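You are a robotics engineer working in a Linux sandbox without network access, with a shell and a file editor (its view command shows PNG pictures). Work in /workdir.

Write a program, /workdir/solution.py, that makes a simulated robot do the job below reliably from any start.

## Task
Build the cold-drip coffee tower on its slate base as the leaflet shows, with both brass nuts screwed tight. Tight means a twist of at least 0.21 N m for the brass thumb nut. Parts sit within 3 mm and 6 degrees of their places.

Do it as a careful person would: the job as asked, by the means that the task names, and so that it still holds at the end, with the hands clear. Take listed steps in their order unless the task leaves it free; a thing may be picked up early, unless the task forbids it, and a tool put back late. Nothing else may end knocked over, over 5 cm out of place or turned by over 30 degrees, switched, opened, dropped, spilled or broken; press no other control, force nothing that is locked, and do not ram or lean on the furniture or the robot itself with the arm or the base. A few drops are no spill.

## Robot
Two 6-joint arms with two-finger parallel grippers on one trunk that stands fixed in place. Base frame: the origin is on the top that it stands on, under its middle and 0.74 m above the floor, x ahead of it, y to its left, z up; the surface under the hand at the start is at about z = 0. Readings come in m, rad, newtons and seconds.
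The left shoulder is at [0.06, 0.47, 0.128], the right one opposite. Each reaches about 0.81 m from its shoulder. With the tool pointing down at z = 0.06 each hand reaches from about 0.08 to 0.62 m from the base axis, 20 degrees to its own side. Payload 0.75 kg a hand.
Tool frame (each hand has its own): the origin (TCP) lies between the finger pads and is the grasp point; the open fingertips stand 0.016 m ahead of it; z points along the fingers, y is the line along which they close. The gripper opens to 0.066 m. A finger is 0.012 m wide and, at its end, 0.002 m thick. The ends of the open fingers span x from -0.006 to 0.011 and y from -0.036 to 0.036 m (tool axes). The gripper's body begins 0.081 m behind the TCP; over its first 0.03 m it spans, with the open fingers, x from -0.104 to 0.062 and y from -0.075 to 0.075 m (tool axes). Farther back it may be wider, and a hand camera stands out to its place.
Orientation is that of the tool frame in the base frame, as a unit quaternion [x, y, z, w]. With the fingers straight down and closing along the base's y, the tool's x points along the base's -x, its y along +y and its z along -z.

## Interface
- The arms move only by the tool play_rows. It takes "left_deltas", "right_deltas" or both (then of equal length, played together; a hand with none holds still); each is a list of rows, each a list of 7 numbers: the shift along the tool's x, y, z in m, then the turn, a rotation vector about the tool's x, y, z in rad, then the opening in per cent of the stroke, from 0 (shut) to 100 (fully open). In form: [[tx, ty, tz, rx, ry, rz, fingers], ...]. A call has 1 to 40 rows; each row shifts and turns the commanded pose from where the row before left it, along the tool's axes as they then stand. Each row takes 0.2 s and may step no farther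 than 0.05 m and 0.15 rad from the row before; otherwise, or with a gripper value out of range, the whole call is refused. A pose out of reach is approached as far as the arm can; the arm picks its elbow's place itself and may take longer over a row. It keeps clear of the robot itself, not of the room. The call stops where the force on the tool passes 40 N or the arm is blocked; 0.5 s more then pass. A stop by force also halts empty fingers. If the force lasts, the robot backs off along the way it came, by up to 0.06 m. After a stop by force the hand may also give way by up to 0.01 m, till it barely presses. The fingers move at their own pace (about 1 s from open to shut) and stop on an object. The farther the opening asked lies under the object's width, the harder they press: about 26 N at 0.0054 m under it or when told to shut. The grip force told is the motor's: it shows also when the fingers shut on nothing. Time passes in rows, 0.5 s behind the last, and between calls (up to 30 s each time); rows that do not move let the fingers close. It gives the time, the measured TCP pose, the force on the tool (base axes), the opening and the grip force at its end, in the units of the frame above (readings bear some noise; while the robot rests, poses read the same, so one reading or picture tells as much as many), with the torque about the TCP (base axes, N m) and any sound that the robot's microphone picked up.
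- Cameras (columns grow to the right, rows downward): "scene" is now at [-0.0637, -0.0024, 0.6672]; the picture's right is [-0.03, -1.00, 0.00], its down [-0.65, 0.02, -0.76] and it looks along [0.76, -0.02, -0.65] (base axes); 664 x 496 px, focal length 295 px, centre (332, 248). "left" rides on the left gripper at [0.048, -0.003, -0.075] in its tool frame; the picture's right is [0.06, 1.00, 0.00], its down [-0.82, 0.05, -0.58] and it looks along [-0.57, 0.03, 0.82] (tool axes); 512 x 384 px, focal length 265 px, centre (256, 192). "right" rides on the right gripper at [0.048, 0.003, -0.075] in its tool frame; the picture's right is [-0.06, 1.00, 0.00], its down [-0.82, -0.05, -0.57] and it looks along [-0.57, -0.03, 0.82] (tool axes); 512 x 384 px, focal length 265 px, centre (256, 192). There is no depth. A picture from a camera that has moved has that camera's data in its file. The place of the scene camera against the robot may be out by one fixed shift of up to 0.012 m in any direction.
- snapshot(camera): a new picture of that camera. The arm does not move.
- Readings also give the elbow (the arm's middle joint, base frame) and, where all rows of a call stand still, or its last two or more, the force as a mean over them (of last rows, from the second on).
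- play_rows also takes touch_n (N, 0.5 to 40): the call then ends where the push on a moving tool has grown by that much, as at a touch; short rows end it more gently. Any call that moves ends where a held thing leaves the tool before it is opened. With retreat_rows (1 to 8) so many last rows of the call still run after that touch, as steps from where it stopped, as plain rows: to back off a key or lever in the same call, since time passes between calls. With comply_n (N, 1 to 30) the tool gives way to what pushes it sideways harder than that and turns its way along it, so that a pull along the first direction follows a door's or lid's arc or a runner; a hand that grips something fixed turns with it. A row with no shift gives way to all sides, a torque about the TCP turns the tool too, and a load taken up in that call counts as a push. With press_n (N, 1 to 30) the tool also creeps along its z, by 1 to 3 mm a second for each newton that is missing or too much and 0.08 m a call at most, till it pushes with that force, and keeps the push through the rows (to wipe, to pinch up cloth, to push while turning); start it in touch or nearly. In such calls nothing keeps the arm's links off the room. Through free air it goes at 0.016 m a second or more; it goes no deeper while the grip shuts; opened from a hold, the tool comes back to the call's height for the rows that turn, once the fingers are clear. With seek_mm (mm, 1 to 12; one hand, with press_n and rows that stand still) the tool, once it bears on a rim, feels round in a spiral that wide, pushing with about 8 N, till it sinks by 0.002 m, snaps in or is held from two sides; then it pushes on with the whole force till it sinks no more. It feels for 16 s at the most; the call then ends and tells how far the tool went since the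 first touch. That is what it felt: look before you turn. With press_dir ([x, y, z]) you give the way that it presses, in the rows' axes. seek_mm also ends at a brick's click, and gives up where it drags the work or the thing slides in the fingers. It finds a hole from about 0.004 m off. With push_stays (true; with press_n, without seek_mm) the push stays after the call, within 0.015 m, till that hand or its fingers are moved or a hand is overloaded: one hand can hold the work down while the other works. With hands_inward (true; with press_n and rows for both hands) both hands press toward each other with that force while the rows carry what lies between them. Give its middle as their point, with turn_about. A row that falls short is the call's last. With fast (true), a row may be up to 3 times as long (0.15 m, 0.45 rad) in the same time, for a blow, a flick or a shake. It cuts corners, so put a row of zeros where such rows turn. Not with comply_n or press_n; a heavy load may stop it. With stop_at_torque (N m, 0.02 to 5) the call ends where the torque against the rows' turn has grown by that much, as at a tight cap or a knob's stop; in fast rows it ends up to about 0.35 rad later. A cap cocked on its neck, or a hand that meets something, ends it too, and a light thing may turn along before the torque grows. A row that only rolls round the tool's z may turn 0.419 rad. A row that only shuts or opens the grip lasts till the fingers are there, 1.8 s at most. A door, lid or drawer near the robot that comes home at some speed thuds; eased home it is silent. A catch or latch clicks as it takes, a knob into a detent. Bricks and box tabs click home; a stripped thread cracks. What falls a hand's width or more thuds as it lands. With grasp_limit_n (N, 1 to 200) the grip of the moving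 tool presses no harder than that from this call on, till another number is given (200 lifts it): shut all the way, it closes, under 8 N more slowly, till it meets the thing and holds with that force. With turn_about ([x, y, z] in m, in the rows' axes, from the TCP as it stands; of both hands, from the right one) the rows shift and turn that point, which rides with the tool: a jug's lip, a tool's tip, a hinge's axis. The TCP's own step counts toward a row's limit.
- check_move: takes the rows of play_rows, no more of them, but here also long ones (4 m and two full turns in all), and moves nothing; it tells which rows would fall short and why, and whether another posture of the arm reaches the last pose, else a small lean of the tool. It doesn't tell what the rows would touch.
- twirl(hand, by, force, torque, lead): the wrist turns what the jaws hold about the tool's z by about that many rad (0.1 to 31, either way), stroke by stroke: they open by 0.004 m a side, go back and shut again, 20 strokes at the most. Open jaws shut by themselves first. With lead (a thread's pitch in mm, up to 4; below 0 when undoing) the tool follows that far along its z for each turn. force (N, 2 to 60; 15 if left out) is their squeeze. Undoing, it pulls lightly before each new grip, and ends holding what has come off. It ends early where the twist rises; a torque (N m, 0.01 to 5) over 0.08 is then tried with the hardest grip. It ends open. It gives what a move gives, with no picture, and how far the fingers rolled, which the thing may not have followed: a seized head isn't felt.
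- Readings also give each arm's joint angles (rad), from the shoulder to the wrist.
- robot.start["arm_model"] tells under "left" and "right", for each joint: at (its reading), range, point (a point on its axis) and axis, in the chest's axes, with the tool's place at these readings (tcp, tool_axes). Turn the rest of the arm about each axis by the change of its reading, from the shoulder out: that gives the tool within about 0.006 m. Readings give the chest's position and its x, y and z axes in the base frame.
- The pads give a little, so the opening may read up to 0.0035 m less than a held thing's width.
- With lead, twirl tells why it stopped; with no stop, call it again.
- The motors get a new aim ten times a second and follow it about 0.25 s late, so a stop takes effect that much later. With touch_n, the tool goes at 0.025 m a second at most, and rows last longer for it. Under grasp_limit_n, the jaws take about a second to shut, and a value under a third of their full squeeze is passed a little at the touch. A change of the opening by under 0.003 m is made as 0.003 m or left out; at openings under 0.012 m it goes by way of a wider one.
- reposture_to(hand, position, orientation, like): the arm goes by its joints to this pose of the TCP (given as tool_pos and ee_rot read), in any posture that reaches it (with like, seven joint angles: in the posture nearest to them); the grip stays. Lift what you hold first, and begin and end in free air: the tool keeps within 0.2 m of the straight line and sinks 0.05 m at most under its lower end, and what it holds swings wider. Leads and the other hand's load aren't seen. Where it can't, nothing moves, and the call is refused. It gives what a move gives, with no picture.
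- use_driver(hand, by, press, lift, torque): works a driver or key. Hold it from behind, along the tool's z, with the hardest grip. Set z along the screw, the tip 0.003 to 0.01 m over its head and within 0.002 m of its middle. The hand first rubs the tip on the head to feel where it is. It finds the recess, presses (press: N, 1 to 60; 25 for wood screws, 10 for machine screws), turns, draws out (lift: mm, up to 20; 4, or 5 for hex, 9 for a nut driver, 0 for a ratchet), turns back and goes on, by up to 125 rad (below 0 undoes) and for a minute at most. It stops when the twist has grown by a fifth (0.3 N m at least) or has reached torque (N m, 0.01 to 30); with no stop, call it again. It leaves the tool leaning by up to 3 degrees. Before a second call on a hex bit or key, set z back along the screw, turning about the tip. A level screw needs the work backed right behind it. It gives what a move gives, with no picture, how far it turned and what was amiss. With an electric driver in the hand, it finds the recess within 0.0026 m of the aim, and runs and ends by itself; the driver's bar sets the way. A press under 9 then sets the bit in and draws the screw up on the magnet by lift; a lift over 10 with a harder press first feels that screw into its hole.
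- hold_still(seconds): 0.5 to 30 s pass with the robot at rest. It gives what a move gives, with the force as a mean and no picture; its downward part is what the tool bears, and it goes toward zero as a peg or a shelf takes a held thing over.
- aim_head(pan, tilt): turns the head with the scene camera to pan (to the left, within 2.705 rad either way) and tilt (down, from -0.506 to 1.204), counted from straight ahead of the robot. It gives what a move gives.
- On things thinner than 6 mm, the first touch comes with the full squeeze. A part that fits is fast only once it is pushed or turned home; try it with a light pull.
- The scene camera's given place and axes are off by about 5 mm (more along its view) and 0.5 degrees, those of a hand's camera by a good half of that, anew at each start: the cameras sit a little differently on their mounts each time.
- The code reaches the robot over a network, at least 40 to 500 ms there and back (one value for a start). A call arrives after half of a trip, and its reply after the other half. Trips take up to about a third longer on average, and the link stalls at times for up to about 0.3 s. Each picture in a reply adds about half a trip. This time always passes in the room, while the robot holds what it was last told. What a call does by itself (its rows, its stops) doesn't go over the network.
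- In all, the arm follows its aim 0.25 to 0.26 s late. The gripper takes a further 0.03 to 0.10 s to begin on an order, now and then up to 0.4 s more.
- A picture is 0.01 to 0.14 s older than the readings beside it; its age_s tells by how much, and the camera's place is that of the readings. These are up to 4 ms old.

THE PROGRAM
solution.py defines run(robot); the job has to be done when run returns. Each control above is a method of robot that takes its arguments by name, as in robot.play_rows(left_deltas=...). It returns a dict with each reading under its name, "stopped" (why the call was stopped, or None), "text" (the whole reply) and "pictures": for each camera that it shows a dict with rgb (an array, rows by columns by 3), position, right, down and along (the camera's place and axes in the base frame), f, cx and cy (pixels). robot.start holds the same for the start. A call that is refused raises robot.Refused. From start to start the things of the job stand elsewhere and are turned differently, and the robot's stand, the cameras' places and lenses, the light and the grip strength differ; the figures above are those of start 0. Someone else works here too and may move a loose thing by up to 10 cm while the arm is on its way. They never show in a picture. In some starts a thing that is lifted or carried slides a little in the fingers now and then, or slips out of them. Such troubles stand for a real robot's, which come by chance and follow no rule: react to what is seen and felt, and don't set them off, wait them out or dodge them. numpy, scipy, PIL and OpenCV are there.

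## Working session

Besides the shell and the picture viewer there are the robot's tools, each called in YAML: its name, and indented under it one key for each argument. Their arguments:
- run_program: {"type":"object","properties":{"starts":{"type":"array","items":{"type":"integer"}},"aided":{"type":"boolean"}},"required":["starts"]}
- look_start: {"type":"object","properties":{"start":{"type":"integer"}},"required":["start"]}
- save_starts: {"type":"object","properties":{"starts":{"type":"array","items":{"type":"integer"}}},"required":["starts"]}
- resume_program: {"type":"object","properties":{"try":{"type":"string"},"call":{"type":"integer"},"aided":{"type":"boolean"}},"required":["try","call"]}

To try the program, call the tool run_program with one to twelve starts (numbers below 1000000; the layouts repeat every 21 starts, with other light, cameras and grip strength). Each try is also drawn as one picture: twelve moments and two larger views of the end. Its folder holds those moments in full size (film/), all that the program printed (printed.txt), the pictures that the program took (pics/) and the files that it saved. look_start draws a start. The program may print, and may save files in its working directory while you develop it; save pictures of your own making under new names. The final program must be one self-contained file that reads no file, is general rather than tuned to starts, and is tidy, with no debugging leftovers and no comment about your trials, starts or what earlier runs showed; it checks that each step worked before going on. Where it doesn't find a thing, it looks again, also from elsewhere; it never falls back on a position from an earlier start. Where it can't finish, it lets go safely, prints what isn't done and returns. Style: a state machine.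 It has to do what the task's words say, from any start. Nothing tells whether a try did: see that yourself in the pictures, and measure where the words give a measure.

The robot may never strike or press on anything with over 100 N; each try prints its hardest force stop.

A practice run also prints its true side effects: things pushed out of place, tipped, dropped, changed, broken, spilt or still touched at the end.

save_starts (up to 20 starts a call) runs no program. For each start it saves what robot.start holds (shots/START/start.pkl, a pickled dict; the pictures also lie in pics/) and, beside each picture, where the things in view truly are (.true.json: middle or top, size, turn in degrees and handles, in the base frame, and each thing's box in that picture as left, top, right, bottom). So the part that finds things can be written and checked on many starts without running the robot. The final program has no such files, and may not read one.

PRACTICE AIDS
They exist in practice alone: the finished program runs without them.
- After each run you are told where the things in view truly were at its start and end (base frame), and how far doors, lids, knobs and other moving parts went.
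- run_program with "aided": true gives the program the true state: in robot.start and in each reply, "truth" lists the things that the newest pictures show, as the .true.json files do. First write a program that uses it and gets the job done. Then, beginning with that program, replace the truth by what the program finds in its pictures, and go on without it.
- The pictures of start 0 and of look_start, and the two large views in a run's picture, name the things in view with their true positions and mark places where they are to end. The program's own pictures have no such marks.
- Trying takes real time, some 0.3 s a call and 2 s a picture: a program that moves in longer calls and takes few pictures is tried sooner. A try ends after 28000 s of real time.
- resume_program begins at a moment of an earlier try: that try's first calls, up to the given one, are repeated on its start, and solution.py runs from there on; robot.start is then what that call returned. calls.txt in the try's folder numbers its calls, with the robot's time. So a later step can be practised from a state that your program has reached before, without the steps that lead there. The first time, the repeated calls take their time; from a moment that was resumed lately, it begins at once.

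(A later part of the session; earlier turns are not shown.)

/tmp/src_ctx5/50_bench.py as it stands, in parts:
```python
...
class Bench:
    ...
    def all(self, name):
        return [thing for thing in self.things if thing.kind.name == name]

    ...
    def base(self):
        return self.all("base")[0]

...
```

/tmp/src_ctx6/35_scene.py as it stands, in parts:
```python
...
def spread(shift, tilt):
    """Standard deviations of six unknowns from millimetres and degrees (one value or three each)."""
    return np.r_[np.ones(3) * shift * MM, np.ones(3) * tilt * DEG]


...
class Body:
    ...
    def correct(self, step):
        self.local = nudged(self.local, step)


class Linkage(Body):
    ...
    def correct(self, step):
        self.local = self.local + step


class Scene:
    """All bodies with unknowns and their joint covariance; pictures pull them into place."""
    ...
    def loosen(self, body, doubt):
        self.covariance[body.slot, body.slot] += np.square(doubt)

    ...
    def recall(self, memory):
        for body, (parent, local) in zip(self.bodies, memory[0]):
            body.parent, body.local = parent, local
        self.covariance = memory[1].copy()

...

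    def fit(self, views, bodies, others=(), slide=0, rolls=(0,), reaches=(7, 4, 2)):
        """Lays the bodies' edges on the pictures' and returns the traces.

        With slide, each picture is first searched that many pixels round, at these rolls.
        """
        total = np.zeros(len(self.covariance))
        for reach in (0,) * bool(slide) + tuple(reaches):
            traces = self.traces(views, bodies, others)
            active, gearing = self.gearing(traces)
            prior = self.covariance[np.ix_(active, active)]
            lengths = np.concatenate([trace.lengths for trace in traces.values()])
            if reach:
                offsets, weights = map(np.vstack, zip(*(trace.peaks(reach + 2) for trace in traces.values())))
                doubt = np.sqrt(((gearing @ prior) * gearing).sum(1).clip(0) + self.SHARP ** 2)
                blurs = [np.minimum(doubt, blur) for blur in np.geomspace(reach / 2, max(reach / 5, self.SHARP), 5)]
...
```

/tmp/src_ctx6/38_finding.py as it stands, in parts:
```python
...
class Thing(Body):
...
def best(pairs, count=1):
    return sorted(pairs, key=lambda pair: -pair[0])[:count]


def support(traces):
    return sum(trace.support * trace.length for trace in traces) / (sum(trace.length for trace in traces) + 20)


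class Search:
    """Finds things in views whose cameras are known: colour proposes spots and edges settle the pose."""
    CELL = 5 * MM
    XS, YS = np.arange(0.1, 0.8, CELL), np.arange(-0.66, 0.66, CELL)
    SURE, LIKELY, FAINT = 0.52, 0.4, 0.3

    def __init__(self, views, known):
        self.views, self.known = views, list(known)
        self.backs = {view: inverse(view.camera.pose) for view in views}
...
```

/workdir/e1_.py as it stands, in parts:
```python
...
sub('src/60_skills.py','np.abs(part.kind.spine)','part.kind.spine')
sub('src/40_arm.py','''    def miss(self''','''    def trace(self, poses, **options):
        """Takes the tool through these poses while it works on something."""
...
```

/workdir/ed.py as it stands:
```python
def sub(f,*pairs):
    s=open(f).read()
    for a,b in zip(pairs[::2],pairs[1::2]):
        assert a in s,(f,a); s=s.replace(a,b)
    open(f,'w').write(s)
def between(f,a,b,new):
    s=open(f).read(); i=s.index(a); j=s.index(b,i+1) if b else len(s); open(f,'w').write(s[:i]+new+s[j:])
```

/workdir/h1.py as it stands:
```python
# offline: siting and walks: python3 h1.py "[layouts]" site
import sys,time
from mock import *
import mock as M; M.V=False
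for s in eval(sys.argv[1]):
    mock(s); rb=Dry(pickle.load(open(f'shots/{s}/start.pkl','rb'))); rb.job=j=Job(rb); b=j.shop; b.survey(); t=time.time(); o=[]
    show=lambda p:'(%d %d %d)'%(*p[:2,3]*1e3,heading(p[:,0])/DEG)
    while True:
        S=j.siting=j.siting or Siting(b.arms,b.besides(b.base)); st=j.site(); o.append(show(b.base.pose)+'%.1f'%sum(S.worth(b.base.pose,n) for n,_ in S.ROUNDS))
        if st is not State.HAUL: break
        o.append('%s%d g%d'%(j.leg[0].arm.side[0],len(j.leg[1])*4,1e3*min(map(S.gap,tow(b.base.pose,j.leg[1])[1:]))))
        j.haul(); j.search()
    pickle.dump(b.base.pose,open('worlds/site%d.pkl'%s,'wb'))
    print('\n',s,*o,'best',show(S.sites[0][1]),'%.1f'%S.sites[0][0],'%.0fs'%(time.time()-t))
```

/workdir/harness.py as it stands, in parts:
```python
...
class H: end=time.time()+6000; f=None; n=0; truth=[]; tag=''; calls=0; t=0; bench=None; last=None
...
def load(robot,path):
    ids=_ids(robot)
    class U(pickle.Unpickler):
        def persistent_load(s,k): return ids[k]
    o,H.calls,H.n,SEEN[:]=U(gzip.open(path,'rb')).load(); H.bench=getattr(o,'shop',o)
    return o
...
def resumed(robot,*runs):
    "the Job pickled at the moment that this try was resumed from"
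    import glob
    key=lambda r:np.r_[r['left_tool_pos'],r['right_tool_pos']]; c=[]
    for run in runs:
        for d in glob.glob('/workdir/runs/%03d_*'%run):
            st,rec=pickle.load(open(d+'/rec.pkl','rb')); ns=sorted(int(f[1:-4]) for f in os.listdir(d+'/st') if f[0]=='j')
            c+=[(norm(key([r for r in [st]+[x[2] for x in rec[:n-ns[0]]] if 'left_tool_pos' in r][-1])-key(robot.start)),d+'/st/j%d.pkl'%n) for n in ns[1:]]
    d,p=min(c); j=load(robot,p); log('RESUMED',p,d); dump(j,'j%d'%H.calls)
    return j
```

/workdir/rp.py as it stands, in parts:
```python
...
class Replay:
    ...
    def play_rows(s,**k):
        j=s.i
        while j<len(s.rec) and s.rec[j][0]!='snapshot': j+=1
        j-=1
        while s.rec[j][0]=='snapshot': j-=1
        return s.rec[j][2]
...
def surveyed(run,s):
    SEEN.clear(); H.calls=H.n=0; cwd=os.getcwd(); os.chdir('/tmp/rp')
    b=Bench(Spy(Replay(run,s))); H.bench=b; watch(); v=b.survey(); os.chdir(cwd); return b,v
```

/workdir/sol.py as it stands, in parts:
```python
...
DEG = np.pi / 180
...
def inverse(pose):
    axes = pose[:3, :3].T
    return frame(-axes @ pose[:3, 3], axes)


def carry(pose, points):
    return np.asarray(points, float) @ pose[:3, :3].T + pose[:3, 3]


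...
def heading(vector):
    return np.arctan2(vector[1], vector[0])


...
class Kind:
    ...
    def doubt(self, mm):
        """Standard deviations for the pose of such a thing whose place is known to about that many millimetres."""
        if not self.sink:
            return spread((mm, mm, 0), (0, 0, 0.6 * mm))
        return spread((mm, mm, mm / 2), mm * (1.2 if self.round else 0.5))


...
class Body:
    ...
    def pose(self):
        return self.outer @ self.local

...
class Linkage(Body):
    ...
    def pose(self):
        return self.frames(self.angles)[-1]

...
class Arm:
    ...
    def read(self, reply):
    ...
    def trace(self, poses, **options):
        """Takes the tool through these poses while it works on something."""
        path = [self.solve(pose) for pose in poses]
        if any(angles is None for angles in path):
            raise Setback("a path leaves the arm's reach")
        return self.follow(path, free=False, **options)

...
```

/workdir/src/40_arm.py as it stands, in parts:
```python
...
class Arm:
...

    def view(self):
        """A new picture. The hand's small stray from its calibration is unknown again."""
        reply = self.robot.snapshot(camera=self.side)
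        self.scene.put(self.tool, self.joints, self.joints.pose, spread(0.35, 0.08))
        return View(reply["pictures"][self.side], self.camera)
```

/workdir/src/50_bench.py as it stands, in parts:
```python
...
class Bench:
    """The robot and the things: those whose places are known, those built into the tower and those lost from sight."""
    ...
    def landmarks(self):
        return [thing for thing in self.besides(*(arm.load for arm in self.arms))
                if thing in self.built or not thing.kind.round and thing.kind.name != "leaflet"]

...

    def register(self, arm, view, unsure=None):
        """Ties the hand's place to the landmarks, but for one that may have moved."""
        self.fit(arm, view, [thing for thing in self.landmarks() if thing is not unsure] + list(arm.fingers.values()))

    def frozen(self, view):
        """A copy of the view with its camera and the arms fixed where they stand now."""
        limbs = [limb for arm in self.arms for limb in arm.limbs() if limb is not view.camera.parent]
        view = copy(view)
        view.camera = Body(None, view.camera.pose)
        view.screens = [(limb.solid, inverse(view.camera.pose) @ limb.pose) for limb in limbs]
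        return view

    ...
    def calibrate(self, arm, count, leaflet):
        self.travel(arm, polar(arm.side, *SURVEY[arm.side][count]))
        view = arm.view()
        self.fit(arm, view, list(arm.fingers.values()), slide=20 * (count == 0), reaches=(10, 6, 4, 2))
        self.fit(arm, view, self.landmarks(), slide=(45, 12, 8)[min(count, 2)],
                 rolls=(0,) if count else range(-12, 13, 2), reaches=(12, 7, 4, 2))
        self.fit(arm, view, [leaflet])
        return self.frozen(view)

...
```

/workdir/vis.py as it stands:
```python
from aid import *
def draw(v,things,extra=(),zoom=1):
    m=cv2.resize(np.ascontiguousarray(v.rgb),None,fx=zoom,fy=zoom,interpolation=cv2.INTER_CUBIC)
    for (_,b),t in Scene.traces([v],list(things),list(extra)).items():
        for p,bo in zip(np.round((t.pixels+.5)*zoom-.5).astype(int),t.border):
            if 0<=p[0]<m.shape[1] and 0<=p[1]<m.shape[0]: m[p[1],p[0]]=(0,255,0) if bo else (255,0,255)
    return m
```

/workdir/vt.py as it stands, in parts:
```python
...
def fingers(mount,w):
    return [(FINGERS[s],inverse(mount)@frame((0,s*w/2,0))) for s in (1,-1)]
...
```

```bash
cd /workdir && cat > /tmp/e5.py <<'E'
import sys; sys.path.insert(0,'/workdir')
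from ed import *
sub('src/35_scene.py','''    def fit(self, views, bodies, others=(), slide=0, rolls=(0,), reaches=(7, 4, 2)):
        """Lays the bodies' edges on the pictures' and returns the traces.

        With slide, each picture is first searched that many pixels round, at these rolls.
        """
        total = np.zeros(len(self.covariance))
''','''    def guess(self, number):
        """A correction as large as the present doubts allow: none for number 0, then in opposite pairs."""
        if not number:
            return np.zeros(len(self.covariance))
        variances, axes = np.linalg.eigh(self.covariance)
        draw = np.random.default_rng((number + 1) // 2).standard_normal(len(variances))
        return (-1) ** number * axes @ (np.sqrt(variances.clip(0)) * draw) * self.covariance.any(0)

    def fit(self, views, bodies, others=(), slide=0, rolls=(0,), reaches=(7, 4, 2), guess=0):
        """Lays the bodies' edges on the pictures', starting from a guess, and returns the traces.

        With slide, each picture is first searched that many pixels round, at these rolls.
        """
        total = self.guess(guess)
        self.correct(total)
''')
between('src/50_bench.py','    def register(','    def frozen(','''    def fit_widely(self, arm, view, bodies, guesses, **options):
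        """Fits from several guesses, keeps the best fit and returns its support."""
        before, outcomes = self.scene.memory(), []
        for guess in range(guesses):
            self.scene.recall(before)
            traces = self.fit(arm, view, bodies, guess=guess, reaches=(12, 7, 4, 2), **options).values()
            outcomes.append((support(traces), self.scene.memory()))
            if all_met(traces):
                break
        share, memory = best(outcomes)[0]
        self.scene.recall(memory)
        return share

    def register(self, arm, view, unsure=None):
        """Ties the hand's place to the landmarks, but for one that may have moved. If they misfit, all is doubted."""
        marks = [thing for thing in self.landmarks() if thing is not unsure]
        self.fit(arm, view, list(arm.fingers.values()))
        before = self.scene.memory()
        traces = self.fit(arm, view, marks).values()
        if not all_met(traces):
            plain = self.scene.memory()
            self.scene.recall(before)
            self.scene.loosen(arm.shoulder, spread(3, 0.3))
            self.scene.loosen(arm.joints, np.full(6, 0.4 * DEG))
            for mark in set(marks) - set(self.built):
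                self.scene.loosen(mark, mark.kind.doubt(3))
            if self.fit_widely(arm, view, marks, 5, slide=16) < support(traces) + 0.06:
                self.scene.recall(plain)

''')
sub('src/50_bench.py','''        self.fit(arm, view, list(arm.fingers.values()), slide=20 * (count == 0), reaches=(10, 6, 4, 2))
        self.fit(arm, view, self.landmarks(), slide=(45, 12, 8)[min(count, 2)],
                 rolls=(0,) if count else range(-12, 13, 2), reaches=(12, 7, 4, 2))
''','''        if count:
            self.register(arm, view)
        else:
            self.fit(arm, view, list(arm.fingers.values()), slide=20, reaches=(10, 6, 4, 2))
            self.fit_widely(arm, view, self.landmarks(), 15, slide=45, rolls=range(-12, 13, 2))
''')
sub('src/38_finding.py','''class Search:''','''def all_met(traces):
    return all(trace.support > 0.45 for trace in traces if trace.length > 150)


class Search:''')
E
python3 /tmp/e5.py; python3 build.py; cat > sv.py <<'E'
# offline: replay surveys with extra calibration errors: python3 sv.py "[(run,start)]" draws
from rp import *
import harness
out=[]
f=Bench.calibrate
def cal(b,arm,count,leaflet):
    if count==0 and K[0]:
        g=np.random.default_rng(K[0]+(arm.side=='left')*100+K[1]*7); arm.joints.correct(g.standard_normal(6)*np.array([.7,.4,.4,2,1.5,2])*DEG); arm.shoulder.correct(g.standard_normal(6)*spread((10,10,4),(.3,.3,0)))
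    t=time.time(); v=f(b,arm,count,leaflet); tr=Scene.traces([v],b.landmarks(),b.things+list(arm.fingers.values()))
    out.append('%d%s'%(100*min([t.support for t in tr.values() if t.length>150]),'*'*(time.time()-t>1.5))); return v
Bench.calibrate=cal; K=[0,0]
harness.overlay=lambda *a:None
Bench.travel=lambda b,arm,pose:arm.read(b.robot.play_rows()); Bench.park=lambda b,arm:arm.read(b.robot.play_rows())
sw=Search.sweep; C={}
def sweep(s,k):
    key=(K[1],k.name,len(s.known),H.n)
    if key not in C: C[key]=sw(s,k)
    return C[key][0],Thing(k,C[key][1].pose)
Search.sweep=sweep
for run,s in eval(sys.argv[1]):
    for k in range(int(sys.argv[2])):
        K[:]=k,run*100+s; out.clear(); b,v=surveyed(run,s); print(run,s,k,*out,'|',b.arms[0].shoulder.local[:3,3]*1e3,b.arms[1].shoulder.local[:3,3]*1e3,flush=True)
E
export OMP_NUM_THREADS=1; sleep 100; cat /tmp/h1a.txt /tmp/h1b.txt | grep -E '^ (7|8|9|18|19) '; python3 sv.py "[(27,9),(27,0),(27,4),(27,5)]" 3 > /tmp/s1.txt 2>&1 & python3 sv.py "[(27,7),(27,12),(26,13),(26,14)]" 3; wait; cat /tmp/s1.txt
```

```text
 7 (503 -29 -15)-67.0 r84 g23 (434 -41 -3)-31.1 best (430 0 12) -30.3 54s
 8 (560 -15 25)-63.1 l160 g24 (412 -16 5)-29.4 best (410 0 12) -29.2 58s
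 9 (493 -20 18)-33.3 l72 g38 (425 -15 6)-29.0 best (410 0 12) -28.6 51s
 18 (555 -52 -20)-70.8 l132 g27 (439 -65 -3)-31.4 best (410 0 20) -30.6 65s
 19 (485 -42 -18)-67.0 r88 g16 (411 -65 -2)-33.2 best (410 -15 20) -32.2 59s
27 7 0 61 72 58 60 58 60 73 67 67 89 | [ 59.2 464.  130.6] [  58.  -469.1  126.8]
27 7 1 61 72 58 60 58 60 73 67 67 89 | [ 59.6 463.9 131.3] [  57.8 -469.1  127.8]
27 7 2 61 72 58 60 58 60 73 68 67 89 | [ 59.9 464.1 130. ] [  58.8 -469.4  125.2]
27 12 0 66 81 60 57 58 61 58 56 57 85 | [ 80.  481.4 133.1] [  62.4 -459.4  129.9]
27 12 1 65 81 60 57 58 61 58 56 57 84 | [ 79.8 481.2 133.4] [  63.3 -459.3  129.4]
27 12 2 65 81 60 57 58 61 57 56 57 84 | [ 79.9 481.  134.1] [  62.4 -460.6  129.3]
26 13 0 60 84 64 56 58 66 61 62 58 80 | [ 62.  456.9 129.1] [  55.2 -483.3  130.1]
26 13 1 60 84 64 56 58 66 61 62 59 81 | [ 61.7 456.9 129. ] [  55.1 -483.7  128.9]
26 13 2 47* 71 55 54 54 63 61 62 59 82 | [ 67.4 462.1 123.7] [  54.8 -481.6  128.6]
26 14 0 71 84 66 62 63 67 87 67 61 88 | [ 48.3 471.4 130.2] [  57.5 -464.   127.8]
26 14 1 70 85 66 62 63 67 87* 56 60 88 | [ 48.4 471.1 131. ] [  57.1 -461.1  123.4]
26 14 2 70 84 66 62 63 67 87 67 61 88 | [ 48.7 471.7 128.2] [  57.2 -463.9  128.2]
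27 9 0 58 68 60 54 55 59 52 71 70 85 | [ 68.5 471.5 128.4] [  77.8 -467.1  127.7]
27 9 1 58 68 60 54 55 60 67 71 70 85 | [ 67.3 469.8 131.1] [  74.8 -465.7  127.2]
27 9 2 58 68 60 54 55 59 66 71 70 85 | [ 68.3 470.7 129.8] [  74.3 -464.7  127.9]
27 0 0 62 60 62 54 56 61 52 55 54 88 | [ 69.1 466.9 131.6] [  65.4 -477.3  128.1]
27 0 1 62 60 62 54 56 61 52 55 54 88 | [ 69.8 467.4 130. ] [  65.2 -477.3  127.6]
27 0 2 62 60 62 54 56 61 52 55 54 88 | [ 68.8 466.4 133.7] [  65.2 -477.1  128.9]
27 4 0 61 79 62 57 57 67 59 59 58 74 | [ 80.2 472.6 133.3] [  79.8 -474.4  125.3]
27 4 1 61 78 62 57 57 67 59 59 58 74 | [ 79.6 472.2 133.5] [  79.9 -474.7  123.5]
27 4 2 61 79 62 57 57 67 59 59 58 74 | [ 80.6 472.8 132.3] [  79.8 -474.5  125.1]
27 5 0 69 77 67 62 66 70 62 62 64 91 | [ 59.4 483.2 131. ] [  48.  -455.8  130.4]
27 5 1 69 77 67 62 66 70 62 62 64 91 | [ 59.6 483.1 130.3] [  48.1 -455.3  132.9]
27 5 2 52 72 48 53 59 63 58 60 64 91 | [ 66.4 488.3 123.9] [  45.3 -454.2  127.8]
```

```bash
cd /workdir && cat > /tmp/e6.py <<'E'
import sys; sys.path.insert(0,'/workdir')
from ed import *
sub('src/50_bench.py','''            if all_met(traces):
                break
''','','''            self.scene.loosen(arm.shoulder, spread(3, 0.3))
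            self.scene.loosen(arm.joints, np.full(6, 0.4 * DEG))
''','''            arm.unsettle(3)
''','''        if count:
            self.register(arm, view)
''','''        if count:
            arm.unsettle(2 / count ** 2)
            self.register(arm, view)
''','self.landmarks(), 15, slide=45','self.landmarks(), 9, slide=45',
'if not all_met(traces):','if any(trace.length > 150 and trace.support < 0.45 for trace in traces):')
between('src/38_finding.py','def all_met','class Search','')
sub('src/40_arm.py','''    def view(self):''','''    def unsettle(self, mm):
        """Doubts the calibration by about that many millimetres more."""
        self.scene.loosen(self.shoulder, spread(mm, 0.1 * mm))
        self.scene.loosen(self.joints, np.full(6, 0.13 * mm * DEG))

    def view(self):''','''spread(0.35, 0.08))
''','''spread(0.35, 0.08))
        self.unsettle(0.1)
''')
E
python3 /tmp/e6.py; python3 build.py; export OMP_NUM_THREADS=1;  python3 sv.py "[(27,9),(27,5),(26,15),(26,16)]" 3 > /tmp/s1.txt 2>&1 & python3 sv.py "[(26,13),(26,19),(25,6),(25,10)]" 3; wait; cat /tmp/s1.txt
```

```text
26 13 0 60* 84 64 56 58 66 61* 62 59 81 | [ 63.  456.3 129.1] [  54.4 -484.6  131.8]
26 13 1 60* 84 64 56 58 66 61* 62 59 81 | [ 62.8 456.2 128.8] [  54.1 -484.9  130.5]
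26 13 2 24* 75 64 56 58 66 61* 62 59 84 | [ 53.1 454.4 134.6] [  48.4 -482.6  129.9]
26 19 0 62* 57 68 62 62 71 58* 57 62 91 | [ 57.6 456.8 132.3] [  55.7 -483.4  130.2]
26 19 1 62* 57 69 62 62 71 58* 57 62 91 | [ 57.5 456.7 131.4] [  55.2 -483.3  131.3]
26 19 2 62* 57 69 62 62 71 58* 57 62 91 | [ 57.6 456.7 132.3] [  55.6 -483.3  127.8]
25 6 0 66* 59 68 61 63 71 70* 64 65 83 | [ 53.8 470.8 131.3] [  67.9 -468.2  129.2]
25 6 1 66* 59 68 61 63 72 70 64 65 83 | [ 53.7 470.8 132.6] [  67.9 -467.7  130.2]
25 6 2 66* 59 68 61 63 72 70 64 65 83 | [ 53.7 470.8 131.4] [  66.4 -469.1  133.8]
25 10 0 75* 75 73 69 69 75 66* 64 58 85 | [ 65.5 469.8 129. ] [  58.8 -479.9  127.7]
25 10 1 75* 75 73 69 69 75 66* 64 59 84 | [ 65.8 470.  128. ] [  58.3 -479.7  130.3]
25 10 2 75* 76 73 69 69 75 66* 64 59 85 | [ 65.7 469.9 128.1] [  58.7 -479.8  128. ]
27 9 0 58* 69 60 54 55 59 66 71 70 86 | [ 67.5 470.2 131.2] [  73.6 -465.6  131.3]
27 9 1 58* 69 60 54 55 59 67 71 70 86 | [ 67.  469.8 132.1] [  74.  -466.3  129.4]
27 9 2 58* 69 60 54 55 59 66* 71 70 86 | [ 68.  470.7 130.6] [  73.5 -465.1  130.4]
27 5 0 69* 77 68 63 66 70 62 62 63 91 | [ 59.7 483.1 131.3] [  49.9 -455.1  128.7]
27 5 1 69* 77 67 63 66 70 62* 62 64 91 | [ 60.  482.9 130.6] [  49.7 -454.9  131.8]
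27 5 2 69* 77 67 63 66 70 62 62 63 91 | [ 59.7 483.2 131.1] [  49.9 -454.7  127.5]
26 15 0 76* 83 68 62 63 72 75 67 60 81 | [ 68.6 470.3 129.8] [  71.3 -468.8  131.8]
26 15 1 76* 83 68 62 64 72 75 67 60 81 | [ 68.6 470.3 130.6] [  70.2 -468.7  133.5]
26 15 2 76* 83 68 62 64 72 75 68 60 81 | [ 68.5 470.4 129.4] [  70.7 -468.7  130.4]
26 16 0 66* 65 65 60 57 67 66* 62 62 80 | [ 63.7 475.1 130.5] [  62.2 -473.   129.9]
26 16 1 67* 67 65 60 57 67 66* 63 62 80 | [ 64.2 475.4 130.2] [  62.2 -472.4  130.4]
26 16 2 67* 67 65 59 57 67 64* 61 61 80 | [ 65.  477.3 129.1] [  59.3 -472.8  134.3]
```

```bash
cd /workdir && awk '$1>=470 && $1<=510' runs/027_start4/log.txt | cut -c1-150; awk '$1>=1180 && $1<=1443' runs/027_start4/log.txt | grep -E 'stroke|PRINT' | awk '{printf "%s %s %s %s|", $3,$4,$6,$8}'
```

```text
 471 fit 102 sup 0.71 len 1498
 472    nudge miss [ 0.6  1.1 -2.8  0.3  0.3  0. ] z 240.1 F [-1.2  0.7  1.7] lead [ 2.  11.8  5.7  5.2 -0.1 -4.7]
 473    nudge miss [ 0.2  0.5  0.   0.4  0.3 -0. ] z 237.3 F [ 3.2 -2.8  2.8] lead [ 1.9 11.5  1.3  1.3  5.3 -0.1]
 474 grip 0.0 -> 26.5 force 33.0
 475    stroke 6 True Tz 0.17 w 26.5 F [-10.5   6.7   0.3] z 242.7
 476 grip 39.8 -> 39.6 force 0.1
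 478    nudge miss [ 0.1 -0.2  0.1 -0.2 -0.4  0.4] z 237.2 F [ 0.6 -0.6 -4.4] lead [ -1.9 -11.4  -4.8   4.8   0.5  -4.7]
 479 grip 0.0 -> 26.9 force 33.4
 480    stroke 6 True Tz 0.08 w 26.9 F [-9.2  6.  -0.6] z 243.2
 481 grip 39.8 -> 39.8 force 0.1
 483 grip 0.0 -> 26.9 force 32.9
 484    stroke 7 True Tz 0.13 w 26.9 F [-8.   4.3 -0.2] z 244.6
 486 grip 39.8 -> 39.8 force 0.0
 488 grip 0.0 -> 26.7 force 33.4
 489    stroke 7 True Tz 0.01 w 26.7 F [-3.7  2.   0. ] z 242.5
 491 grip 39.8 -> 39.6 force 0.1
 493 fit 103 sup 0.72 len 1490
 494 grip 0.0 -> 26.7 force 33.3
 495    stroke 7 True Tz 0.16 w 26.7 F [-10.2   6.6  -0.7] z 244.2
 497 grip 39.8 -> 39.8 force 0.1
 499 grip 0.0 -> 26.7 force 33.0
 500    stroke 7 True Tz 0.11 w 26.7 F [-10.6   6.5   0. ] z 243.8
 502 grip 39.8 -> 39.8 force 0.1
 504    nudge miss [-1.1 -0.8 -4.6  0.6  0.9 -0. ] z 241.3 F [-0.4 -0.3  1.9] lead [-1.7 13.3  6.7 -1.7  0.8  0.9]
 505    nudge miss [-0.2  0.1 -2.6  0.6  0.6 -0.1] z 239.3 F [-3.1  4.7  0.4] lead [-0.9 12.4  7.  -6.4  0.6  7.3]
 506    nudge miss [ 0.2  0.5 -1.1  0.6  0.6 -0. ] z 237.9 F [-0.8  0.   1.1] lead [ 0.3 12.1  1.9  2.9  4.1 -2.1]
 507 grip 0.0 -> 26.9 force 33.8
 508    stroke 7 True Tz 0.15 w 26.9 F [-10.4   6.3   0.3] z 243.5
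 509 grip 39.8 -> 39.8 force 0.1
17 True 0.17 25.3|6 False -0.04 26.2|17 True 0.13 25.5|7 False -0.04 26.7|16 True 0.23 25.8|7 False 0.00 26.7|16 True 0.17 25.8|7 False 0.06 26.9|16 True 0.36 26.0|16 True 0.19 25.8|7 False 0.00 26.9|16 True 0.11 25.5|6 False -0.04 26.2|17 True 0.38 26.0|16 True 0.26 26.0|6 False -0.01 26.9|17 True 0.36 26.0|17 True 0.14 25.3|6 False -0.04 27.1|17 True 0.32 25.8|16 True 0.29 26.2|17 True 0.36 26.0|17 False 0.09 26.2|17 True 0.39 26.0|16 True 0.41 26.2|16 True 0.40 26.2|16 True 0.50 26.2|17 True 0.49 26.5|SCREW: the is short|8 False -0.07 26.9|17 True 0.14 26.2|8 False -0.12 26.9|17 True 0.35 27.1|17 False 0.10 26.9|16 False 0.15 26.9|17 False 0.26 26.9|17 True 0.14 26.7|8 False -0.05 26.9|17 False 0.27 26.7|17 False 0.15 26.5|17 False 0.31 26.5|17 False 0.19 26.5|17 False 0.29 26.7|The nut in |
```

```bash
cd /workdir
cat > nuty.py <<'E'
# python3 nuty.py RUN START FROM [TO]: strokes and true yaw of the highest nuts
import pickle,sys,numpy as np,os
d='runs/%03d_start%s/'%(int(sys.argv[1]),sys.argv[2]); st,rec=pickle.load(open(d+'rec.pkl','rb')); n0=min(int(f[1:-4]) for f in os.listdir(d+'st') if f[0]=='j')
for i,(n,k,r) in enumerate(rec,n0+1):
    if i<int(sys.argv[3]) or len(sys.argv)>4 and i>int(sys.argv[4]): continue
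    if n=='snapshot':
        T=r['truth']; T=T['things'] if isinstance(T,dict) else T
        print('\n',i,[(t['yaw'],t['foot_top_z'][0]) for t in T if 'nut' in t['name'] and t['centre'][2]>.2],[(t['centre'][:2],t['yaw']) for t in T if 'base' in t['name']],end=' ')
    elif 'stop_at_torque' in k:
        s='left' if 'left_deltas' in k else 'right'
        print('%s%.2f'%('!'+r['stopped'].split()[3]+':' if r['stopped'] else '',r[s+'_wrist_torque'][2]),end=' ')
E
python3 nuty.py 27 4 1060 1450; python3 - <<'E'
import pickle
st,rec=pickle.load(open('/workdir/runs/027_start4/rec.pkl','rb'))
print(); print({r['stopped'][18:] for n,k,r in rec[1200:1440] if r['stopped']})
E
```

```text
!3:-0.03 0.28 0.26 !10:0.06 0.28 0.17 !3:-0.02 0.49 0.24 !4:-0.05 
 1122 [(114.0, 0.216)] [([0.551, -0.031], -118.0)] 0.50 
 1130 [(113.0, 0.216)] [([0.551, -0.031], -118.0)] !17:-0.04 
 1138 [(112.0, 0.216)] [([0.551, -0.031], -118.0)] 0.13 
 1145 [(112.0, 0.216)] [([0.551, -0.031], -118.0)] !3:-0.03 0.13 !3:0.03 0.15 !3:0.03 0.17 !3:-0.04 
 1191 [(112.0, 0.216)] [([0.551, -0.031], -118.0)] 0.13 
 1198 [(111.0, 0.216)] [([0.551, -0.031], -118.0)] !3:-0.04 0.23 !3:0.00 0.17 !3:0.06 0.36 0.19 !3:0.00 
 1247 [(110.0, 0.216)] [([0.551, -0.031], -118.0)] 0.11 
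 1256 [(110.0, 0.216)] [([0.551, -0.031], -118.0)] !3:-0.04 0.38 0.26 !3:-0.01 0.36 0.14 !3:-0.04 0.32 0.29 0.36 !17:0.09 0.39 0.41 0.40 0.50 0.49 
 1345 [(104.0, 0.216)] [([0.551, -0.031], -118.0)] 
 1347 [(104.0, 0.216)] [([0.551, -0.031], -118.0)] !3:-0.07 0.14 !3:-0.12 0.35 !5:0.10 !4:0.15 !6:0.26 0.14 !3:-0.05 
 1412 [(102.0, 0.216)] [([0.551, -0.031], -118.0)] !6:0.27 
 1418 [(101.0, 0.216)] [([0.551, -0.031], -118.0)] !5:0.15 
 1426 [(101.0, 0.216)] [([0.551, -0.031], -118.0)] !6:0.31 
 1432 [(101.0, 0.216)] [([0.551, -0.031], -118.0)] !5:0.19 
 1438 [(101.0, 0.216)] [([0.551, -0.031], -118.0)] !6:0.29 
 1445 [(101.0, 0.216)] [([0.551, -0.031], -118.0)] 
 1447 [(101.0, 0.216)] [([0.551, -0.031], -118.0)] 
{'left hand): the torque grew by the amount asked; the commanded pose is now the measured one', '(left hand): the torque grew by the amount asked; the commanded pose is now the measured one'}
```

```bash
cd /workdir && cat > /tmp/a5.py <<'E'
import sys; sys.path.insert(0,'/workdir')
from rp import *
os.chdir('/tmp/rp')
rb=Replay(27,4); n=0; b=None; R=[]
for i,(name,k,r) in enumerate(rb.rec,1):
    if r['pictures']:
        n+=1
        if 430<i<1440:
            b=load(rb,'/workdir/runs/027_start4/st/v%d.pkl'%n); T=r['truth']; T=T['things'] if isinstance(T,dict) else T
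            fz=[t['foot_top_z'][0] for t in T if 'nut' in t['name'] and t['centre'][2]>.2][0]
    elif b and 470<i<1440 and k['left_deltas'][-1][6]==0:
        a=b.arms[0]; a.read(r); top=carry(b.base.pose,[.065,0,fz+.017]); p=carry(inverse(a.pose),top)*1e3
        R.append([i,'stop_at_torque' in k,*p,a.width*1e3,a.twist,np.arccos(-a.pose[2,2])/DEG,bool(r['stopped'])])
R=np.array(R); print('lean',R[:,7].mean())
for st in (0,1):
    print('stroke' if st else 'grip')
    for lo in range(-2,12):
        m=(R[:,1]==st)&(R[:,2]>=lo)&(R[:,2]<lo+1)
        if m.any(): print(' x',lo,m.sum(),'z',np.percentile(R[m,4],[0,50,100]),'y',np.percentile(R[m,3],[0,50,100]),'w',np.percentile(R[m,5],[0,25,50,75,100]))
m=(R[:,0]>1060)&(R[:,1]==1)&(R[:,8]==0); np.set_printoptions(precision=2); print(R[m][:,[0,2,3,4,5,6]])
E
OMP_NUM_THREADS=1 python3 /tmp/a5.py
```

```text
Traceback (most recent call last):
  File "/tmp/a5.py", line 11, in <module>
    elif b and 470<i<1440 and k['left_deltas'][-1][6]==0:
                              ~^^^^^^^^^^^^^^^
KeyError: 'left_deltas'
```

```bash
cd /workdir && sed -i "s/and k\['left_deltas'\]\[-1\]\[6\]==0/and 'left_deltas' in k and k['left_deltas'][-1][6]==0/" /tmp/a5.py && OMP_NUM_THREADS=1 python3 /tmp/a5.py
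```

```text
lean 63.602032824718606
grip
 x 1 19 z [1.2 2.2 3.8] y [-2.6 -0.7  0.9] w [25.8 26.5 26.7 26.7 27.1]
 x 2 58 z [0.4 2.6 5.2] y [-3.5 -0.8  0.2] w [25.5 26.5 26.7 26.9 27.1]
 x 3 101 z [1.1 2.6 5.7] y [-2.7 -0.9  1.1] w [25.3 26.5 26.7 26.9 27.1]
 x 4 56 z [1.2 2.9 5.3] y [-2.8 -1.   0.4] w [25.8 26.7 26.7 26.9 27.1]
 x 5 14 z [1.7 3.  5. ] y [-2.  -1.2 -0.5] w [26.  26.7 26.8 26.9 26.9]
 x 6 1 z [3.5 3.5 3.5] y [-1.8 -1.8 -1.8] w [26.5 26.5 26.5 26.5 26.5]
stroke
 x 1 13 z [1.1 2.4 3.7] y [-2.6 -0.8 -0.3] w [25.8 26.  26.5 26.7 26.7]
 x 2 36 z [1.2 2.9 5. ] y [-3.4 -1.3 -0.4] w [25.3 26.2 26.5 26.8 27.1]
 x 3 61 z [1.3 3.  6. ] y [-3.5 -1.2  0.2] w [25.3 26.5 26.7 26.7 27.1]
 x 4 42 z [0.1 3.  6. ] y [-3.3 -1.5  0.3] w [25.5 26.5 26.7 26.9 27.1]
 x 5 7 z [2.5 3.  5.4] y [-3.3 -2.4 -1. ] w [26.  26.4 26.7 26.7 26.9]
 x 6 3 z [1.3 2.7 2.9] y [-3.5 -3.2 -1.6] w [26.5 26.5 26.5 26.7 26.9]
[[1071.      4.39   -1.42    2.68   26.      0.28]
 [1076.      2.97   -0.73    3.31   26.      0.26]
 [1092.      4.3    -1.02    3.02   26.2     0.28]
 [1097.      4.32   -1.03    2.99   26.      0.17]
 [1109.      4.37   -2.43    3.46   26.7     0.49]
 [1114.      4.45   -2.6     2.98   26.7     0.24]
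 [1126.      2.97   -3.35    4.22   26.7     0.5 ]
 [1141.      1.5    -0.96    2.42   25.8     0.13]
 [1159.      3.63   -0.49    1.99   25.5     0.13]
 [1172.      3.39   -1.16    3.22   25.5     0.15]
 [1183.      2.59   -0.81    2.79   25.3     0.17]
 [1194.      2.51   -0.59    3.58   25.5     0.13]
 [1207.      4.18   -2.5     3.42   25.8     0.23]
 [1221.      4.87   -1.86    2.23   25.8     0.17]
 [1232.      1.42   -2.64    2.13   26.      0.36]
 [1238.      4.22   -1.41    4.11   25.8     0.19]
 [1253.      4.52   -1.68    3.14   25.5     0.11]
 [1266.      2.59   -2.54    3.28   26.      0.38]
 [1272.      3.19   -2.11    3.22   26.      0.26]
 [1281.      2.93   -2.12    3.3    26.      0.36]
 [1287.      3.42   -0.02    3.69   25.3     0.14]
 [1298.      3.48   -1.71    3.31   25.8     0.32]
 [1303.      3.34   -2.06    4.04   26.2     0.29]
 [1308.      3.72   -1.57    5.1    26.      0.36]
 [1319.      3.25   -0.8     4.12   26.      0.39]
 [1324.      2.95   -2.08    3.56   26.2     0.41]
 [1328.      2.52   -1.85    3.83   26.2     0.4 ]
 [1333.      3.22   -1.11    5.81   26.2     0.5 ]
 [1338.      3.37   -1.79    4.45   26.5     0.49]
 [1368.      2.64   -0.61    4.96   26.2     0.14]
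 [1384.      4.65   -1.79    5.     27.1     0.35]
 [1404.      3.98   -1.36    3.13   26.7     0.14]]
```

```bash
cd /workdir && python3 - <<'E'
from ed import *
sub('/tmp/a5.py',"fz=[t['foot_top_z'][0] for","fz,yaw=[(t['foot_top_z'][0],t['yaw']) for","bool(r['stopped'])]","bool(r['stopped']),heading(a.pose[:,1])/DEG,yaw,a.pose[2,1]/DEG,len(k['left_deltas'])]")
between('/tmp/a5.py',"for st in (0,1)",None,"""m=R[(R[:,0]>1100)]; m=m[np.argsort(m[:,9]-m[:,10])]
for st in (0,1):
    print(*['%.0f:%.1f%s'%(r[9]-r[10],r[5],'/%.2f%s'%(r[6],'!'*int(r[8])) if st else '') for r in m if r[1]==st])
m=R[(R[:,0]<1000)&(R[:,1]==0)]; print(m[:,5])
""")
E
OMP_NUM_THREADS=1 python3 /tmp/a5.py
```

```text
lean 63.602032824718606
-96:26.7 -89:26.7 -88:25.5 -88:25.5 -88:25.8 -88:25.5 -87:25.8 -86:26.0 -86:25.3 -86:26.0 -86:26.0 -86:26.0 -85:26.0 -85:26.2 -85:26.2 -85:26.2 -85:26.5 -81:26.7 -81:26.7 -74:26.7 -73:26.5 -73:26.9 -73:26.7 -72:26.5 -72:26.5 -72:26.5 -72:26.5 -72:26.5 -71:26.5 -71:26.5 -71:26.5 -71:26.7 -70:26.7 -70:26.7 -70:26.9 -70:26.5 -70:26.9 -70:26.9 -70:26.5 -70:26.7 -70:26.7 -70:26.9 -70:26.5 -70:26.9 -70:26.9 -70:26.7 -68:26.2 -64:26.9 -64:27.1 -64:26.9 -64:26.9 -63:27.1 -63:26.9 -63:26.9 -63:27.1 -62:26.7 -62:27.1 -62:27.1 -52:26.9 -52:26.9 -52:26.9 -52:26.9 -52:26.9 -52:26.9 -50:26.7 -49:26.5 -49:26.7 -49:26.5 -38:26.9 -38:26.9 -38:27.1
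-97:26.7/0.24 -96:26.7/0.49 -89:26.7/0.50 -88:25.3/0.17 -88:25.5/0.15 -88:25.8/0.13 -88:25.5/0.13 -88:25.5/0.13 -87:25.8/0.23 -87:25.8/0.17 -87:25.8/0.19 -86:26.0/0.36 -86:25.5/0.11 -86:25.3/0.14 -86:26.9/-0.04! -86:26.0/0.26 -86:25.8/0.32 -86:26.2/0.41 -86:26.0/0.36 -86:26.0/0.39 -86:26.0/0.38 -85:26.0/0.36 -85:26.2/0.29 -85:26.2/0.50 -85:26.5/0.49 -85:26.2/0.40 -83:26.2/0.09! -78:26.5/-0.05! -76:26.5/-0.02! -68:26.2/-0.04! -68:26.2/0.14 -67:26.7/0.14 -67:27.1/0.35 -67:26.5/-0.03! -66:26.5/0.03! -66:26.9/0.03! -65:26.7/-0.04! -65:26.9/-0.01! -65:26.9/0.06! -65:26.2/-0.04! -65:26.9/0.00! -65:26.7/0.00! -64:27.1/-0.04! -56:26.9/0.26! -54:26.9/0.15! -54:26.9/0.10! -53:26.7/0.27! -53:26.5/0.31! -52:26.5/0.15! -51:26.5/0.19! -41:26.9/-0.12! -40:26.9/-0.07! -40:26.9/-0.05!
[26.5 26.9 26.9 26.9 26.7 26.7 26.7 26.7 26.7 26.7 26.9 26.9 26.9 26.9 26.5 26.5 26.9 27.1 27.1 26.7 26.7 26.5 26.5 26.5 26.5 26.9 26.9 26.9 26.7 26.7 26.5 26.5 26.9 26.9 26.9 26.9 26.9 26.7 26.7
 26.9 26.9 26.7 26.7 26.7 26.5 26.5 26.5 26.9 26.9 26.7 26.7 26.9 26.9 26.9 26.9 26.5 26.7 26.5 26.9 26.9 26.9 26.9 26.7 26.7 26.5 26.7 26.5 26.7 26.9 26.7 26.5 26.5 26.5 26.5 26.5 26.5 26.5 26.5
 26.5 26.5 26.5 26.5 26.5 26.7 26.7 26.7 26.7 26.5 26.5 26.7 26.7 26.9 26.9 26.7 26.7 26.7 26.7 26.7 26.9 26.9 26.5 26.5 26.2 26.5 26.7 26.7 26.9 26.9 26.5 26.5 26.5 26.5 26.5 26.9 26.9 26.7 26.7
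 26.2 26.5 26.5 26.7 26.7 26.9 26.9 26.9 26.7 26.7 26.7 26.7 26.5 26.9 26.9 26.7 26.7 26.5 26.5 26.9 26.9 26.9 26.9 27.1 26.7 26.5 26.9 26.7 26.7 26.7 26.9 26.7 27.1 26.5 26.7 25.8 26.7 26.9]
```

```bash
cd /workdir
grep -h grasp runs/027_start4/log.txt | awk '!seen[$3]++' | awk '{k=$10; if (c[k]++<5 || (k=="nut" && $3<158)) print}' | cut -c6-150;  grep -h grasp runs/027_start{0,5,7,9,12}/log.txt | awk '!seen[$1 $3]++' | awk 'NR%6==0' | cut -c6-150 | head -24
```

```text
fit 37 sup 0.76 len 642 | 0.76 post tilt 89.8 err [ 0.   0.1 -1.2] ttilt 90 grasp [0.2 0.2 0.2 0.2 0.  0.1]
fit 38 sup 0.87 len 645 | 0.87 post tilt 0.8 err [0.9 1.4 0.4] ttilt 1 grasp [-1.4  0.   1.3 -0.2  0.3  0.1]
fit 39 sup 0.86 len 640 | 0.86 post tilt 0.4 err [ 0.3  0.8 -0.6] ttilt 1 grasp [-1.4  0.   1.3 -0.3  0.3  0. ]
fit 43 sup 0.72 len 657 | 0.72 post tilt 90.0 err [ 0.6 -0.3 -1.6] ttilt 90 grasp [-0.4 -0.1  0.4  0.3 -0.1 -0.2]
fit 44 sup 0.86 len 658 | 0.86 post tilt 0.3 err [1.4 1.1 0.1] ttilt 1 grasp [-0.1 -0.1  0.1  0.1  0.1 -0.1]
fit 49 sup 0.66 len 872 | 0.66 carafe tilt 3.2 err [-0.7 -0.7 -2.1] ttilt 1 grasp [-0.1  0.1  0.4  0.3 -2.4  0.2]
fit 50 sup 0.70 len 872 | 0.70 carafe tilt 0.5 err [-0.8  0.1 -2.1] ttilt 3 grasp [-0.  -0.1  0.3  0.1 -2.5 -0. ]
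fit 51 sup 0.67 len 867 | 0.67 carafe tilt 0.2 err [-0.2 -0.4 -2.4] ttilt 3 grasp [-0.2 -0.   0.4  0.1 -2.1  0. ]
fit 55 sup 0.55 len 693 | 0.55 funnel tilt 1.3 err [ 1.1  0.6 -1.6] ttilt 0 grasp [-0.1  0.1  0.7 -0.2  0.6  0. ]
fit 56 sup 0.54 len 682 | 0.54 funnel tilt 0.5 err [ 0.5 -0.7 -1.4] ttilt 2 grasp [-0.   0.1  0.6 -0.2  0.5  0.2]
fit 57 sup 0.56 len 690 | 0.56 funnel tilt 0.5 err [ 0.8  0.1 -1.8] ttilt 1 grasp [-0.1  0.   0.5 -0.4  0.7  0.1]
fit 61 sup 0.78 len 885 | 0.78 wide shelf tilt 0.4 err [0.1 0.6 0.8] ttilt 0 grasp [-0.2 -0.  -0.5  0.  -0.3  0.2]
fit 62 sup 0.79 len 884 | 0.79 wide shelf tilt 0.9 err [ 1.3 -1.2 -0.5] ttilt 1 grasp [-0.3 -0.  -0.2  0.1 -0.4  0.1]
fit 63 sup 0.83 len 882 | 0.83 wide shelf tilt 0.3 err [ 0.5 -1.2 -0.2] ttilt 0 grasp [-0.3 -0.  -0.2  0.2 -0.4  0.1]
fit 67 sup 0.72 len 970 | 0.72 beaker tilt 0.4 err [ 0.2 -0.6  0.4] ttilt 0 grasp [ 0.  -0.1 -0.5 -0.1 -0.9 -0.1]
fit 68 sup 0.74 len 961 | 0.74 beaker tilt 0.4 err [-0.4 -0.3 -0.7] ttilt 0 grasp [ 0.  -0.1 -0.6 -0.3 -0.6 -0.2]
fit 69 sup 0.75 len 963 | 0.75 beaker tilt 0.2 err [ 0.3 -0.  -0.5] ttilt 0 grasp [-0.  -0.1 -0.5 -0.4 -0.3 -0.1]
fit 73 sup 0.76 len 885 | 0.76 sieve tilt 1.5 err [0.1 2.1 0.9] ttilt 0 grasp [-0.2  0.3 -0.   0.8  0.  -1. ]
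fit 74 sup 0.72 len 878 | 0.72 sieve tilt 1.6 err [ 0.1 -0.2 -0.6] ttilt 2 grasp [-0.2  0.2  0.7  0.6 -0.1 -0.9]
fit 75 sup 0.76 len 875 | 0.76 sieve tilt 0.7 err [ 0.7  0.6 -0. ] ttilt 1 grasp [-0.3  0.3  0.7  0.6  0.1 -1. ]
fit 79 sup 0.71 len 499 | 0.71 spreader tilt 1.0 err [-0.5  2.1  0.6] ttilt 1 grasp [ 0.5  0.  -2.   0.2  1.2  0. ]
fit 80 sup 0.71 len 499 | 0.71 spreader tilt 0.5 err [-1.1  0.9  0. ] ttilt 1 grasp [ 0.5 -0.1 -1.8  0.3  0.8  0. ]
fit 81 sup 0.65 len 500 | 0.65 spreader tilt 0.6 err [-0.9  0.9  0.1] ttilt 1 grasp [ 0.4 -0.1 -1.8  0.3  0.6  0.2]
fit 85 sup 0.73 len 801 | 0.73 narrow shelf tilt 0.4 err [-0.1  0.6  0.6] ttilt 0 grasp [-0.3 -0.   0.6  0.6 -0.3  0.1]
fit 86 sup 0.72 len 799 | 0.72 narrow shelf tilt 0.5 err [ 1.1 -0.8 -0.4] ttilt 0 grasp [-0.3 -0.1  0.4  0.4 -0.   0.3]
fit 87 sup 0.67 len 799 | 0.67 narrow shelf tilt 0.5 err [ 1.5 -0.5 -0.6] ttilt 1 grasp [-0.3 -0.1  0.3  0.4 -0.   0.3]
fit 88 sup 0.69 len 798 | 0.69 narrow shelf tilt 0.3 err [ 1.3 -0.6 -0.6] ttilt 0 grasp [-0.4 -0.1  0.3  0.2  0.1  0.3]
fit 92 sup 0.70 len 306 | 0.70 nut tilt 1.0 err [-0.2  3.7  1.9] ttilt 0 grasp [ 0.9 -0.3 -2.  -0.9 -0.4  0.5]
fit 93 sup 0.65 len 306 | 0.65 nut tilt 0.5 err [-2.1  1.9  1.1] ttilt 1 grasp [ 0.8 -0.3 -1.8 -0.6 -1.1  0.3]
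fit 94 sup 0.69 len 310 | 0.69 nut tilt 0.4 err [-2.1  2.1  1.5] ttilt 2 grasp [ 1.  -0.2 -2.2 -0.7 -0.9  0.4]
fit 95 sup 0.67 len 306 | 0.67 nut tilt 0.6 err [-1.7  1.9  1.1] ttilt 1 grasp [ 0.8 -0.4 -1.9 -0.7 -1.   0.2]
fit 96 sup 0.67 len 306 | 0.67 nut tilt 0.2 err [-1.9  2.1  1.1] ttilt 2 grasp [ 0.8 -0.3 -1.9 -0.7 -0.9  0.3]
fit 97 sup 0.63 len 306 | 0.63 nut tilt 0.7 err [-1.9  1.7  1.7] ttilt 2 grasp [ 0.8 -0.3 -2.  -0.7 -0.7  0.2]
fit 98 sup 0.69 len 308 | 0.69 nut tilt 0.3 err [-2.   1.5  1. ] ttilt 2 grasp [ 0.8 -0.3 -2.1 -0.8 -0.3  0.1]
fit 150 sup 0.74 len 214 | 0.74 nut tilt 1.2 err [0.1 0.3 0.5] ttilt 0 grasp [ 0.6  0.  -0.1  0.1 -0.3  0. ]
fit 151 sup 0.69 len 204 | 0.69 nut tilt 1.2 err [ 0.2  1.1 -1.4] ttilt 2 grasp [-0.7  0.3  1.6  0.2 -0.3  0. ]
fit 152 sup 0.75 len 205 | 0.75 nut tilt 0.6 err [ 0.7  1.7 -1. ] ttilt 1 grasp [-0.6  0.3  0.9  0.3 -0.3  0.1]
fit 156 sup 0.68 len 262 | 0.68 nut tilt 3.7 err [ 0.9  0.3 -0.6] ttilt 1 grasp [ 1.4  0.2 -0.4 -0.5  4.9 -0.2]
fit 157 sup 0.73 len 250 | 0.73 nut tilt 1.2 err [ 1.8  0.5 -1.3] ttilt 3 grasp [ 1.5  0.1  0.4 -0.2  5.6 -0.1]
fit 34 sup 0.83 len 708 | 0.83 post tilt 1.5 err [-0.5  1.1  0.3] ttilt 1 grasp [-0.5 -0.1  1.5 -0.1 -4.9  0.9]
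fit 40 sup 0.70 len 752 | 0.70 post tilt 90.0 err [-1.  -0.3 -0.9] ttilt 90 grasp [  0.5   0.1   0.5   0.1 -10.6   0.8]
fit 55 sup 0.86 len 636 | 0.86 post tilt 1.0 err [ 0.1  0.  -0.2] ttilt 1 grasp [-0.5 -0.   0.8 -0.5 -3.7  0.8]
fit 30 sup 0.82 len 654 | 0.82 post tilt 0.5 err [ 1.4  1.5 -0.9] ttilt 1 grasp [-0.7 -0.1  0.4  0.1  0.1  0. ]
fit 36 sup 0.83 len 656 | 0.83 post tilt 0.2 err [ 1.1  0.6 -0.9] ttilt 0 grasp [-0.2 -0.   0.  -0.1 -2.2 -0. ]
fit 45 sup 0.83 len 628 | 0.83 post tilt 2.1 err [ 0.4  0.8 -0. ] ttilt 2 grasp [-0.7 -0.   1.3 -0.3 -2.   0.2]
fit 51 sup 0.85 len 642 | 0.85 post tilt 0.5 err [1.2 1.1 0.4] ttilt 1 grasp [-0.1 -0.   0.9 -0.3 -8.4  0. ]
fit 39 sup 0.79 len 676 | 0.79 post tilt 90.5 err [-0.1  0.1 -1.8] ttilt 90 grasp [-0.6 -0.1  0.3 -0.5 -0.2  0.2]
fit 48 sup 0.67 len 825 | 0.67 carafe tilt 0.2 err [-0.7 -0.6 -3.2] ttilt 2 grasp [-0.2 -0.2  1.4 -0.  -2.5  0.1]
fit 60 sup 0.60 len 784 | 0.60 funnel tilt 0.9 err [ 0.  -0.2 -0.1] ttilt 3 grasp [ 0.2  0.1 -0.   1.3 -0.8  0.1]
fit 72 sup 0.74 len 1072 | 0.74 wide shelf tilt 0.3 err [0.  0.1 0.2] ttilt 1 grasp [-0.7 -0.1 -1.  -1.   1.1  0.2]
fit 84 sup 0.73 len 1058 | 0.73 wide shelf tilt 0.8 err [0.6 0.6 0.3] ttilt 0 grasp [-0.5 -0.  -0.7 -0.4  1.  -0.2]
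fit 96 sup 0.73 len 1059 | 0.73 wide shelf tilt 0.4 err [-0.4 -0.   0.2] ttilt 0 grasp [ 0.1  0.  -0.2 -0.1  0.1  0. ]
fit 28 sup 0.87 len 701 | 0.87 post tilt 0.7 err [ 4.6 -8.6 13.4] ttilt 3 grasp [-1.1 -0.   0.7 -0.1 -0.3 -0.1]
fit 79 sup 0.87 len 667 | 0.87 post tilt 0.5 err [  3.7 -10.   11.6] ttilt 3 grasp [-0.3 -0.  -0.3 -0.7  0.1  0.2]
fit 144 sup 0.78 len 627 | 0.78 post tilt 1.2 err [ 10.2 -44.7  11.6] ttilt 4 grasp [-2.2 -0.   1.3  0.1 -0.2  0.5]
fit 38 sup 0.85 len 658 | 0.85 post tilt 0.7 err [-0.3  1.1 -0.4] ttilt 1 grasp [ 0.7 -0.1  0.1  0.4 -3.6  0.6]
fit 44 sup 0.85 len 672 | 0.85 post tilt 0.2 err [-0.3  1.4  0.4] ttilt 0 grasp [ 1.4 -0.   0.2  0.1 -7.9  0.7]
fit 51 sup 0.86 len 677 | 0.86 post tilt 0.2 err [-0.9  1.7  0.1] ttilt 0 grasp [  1.7  -0.    0.4   0.2 -11.2   0.6]
```

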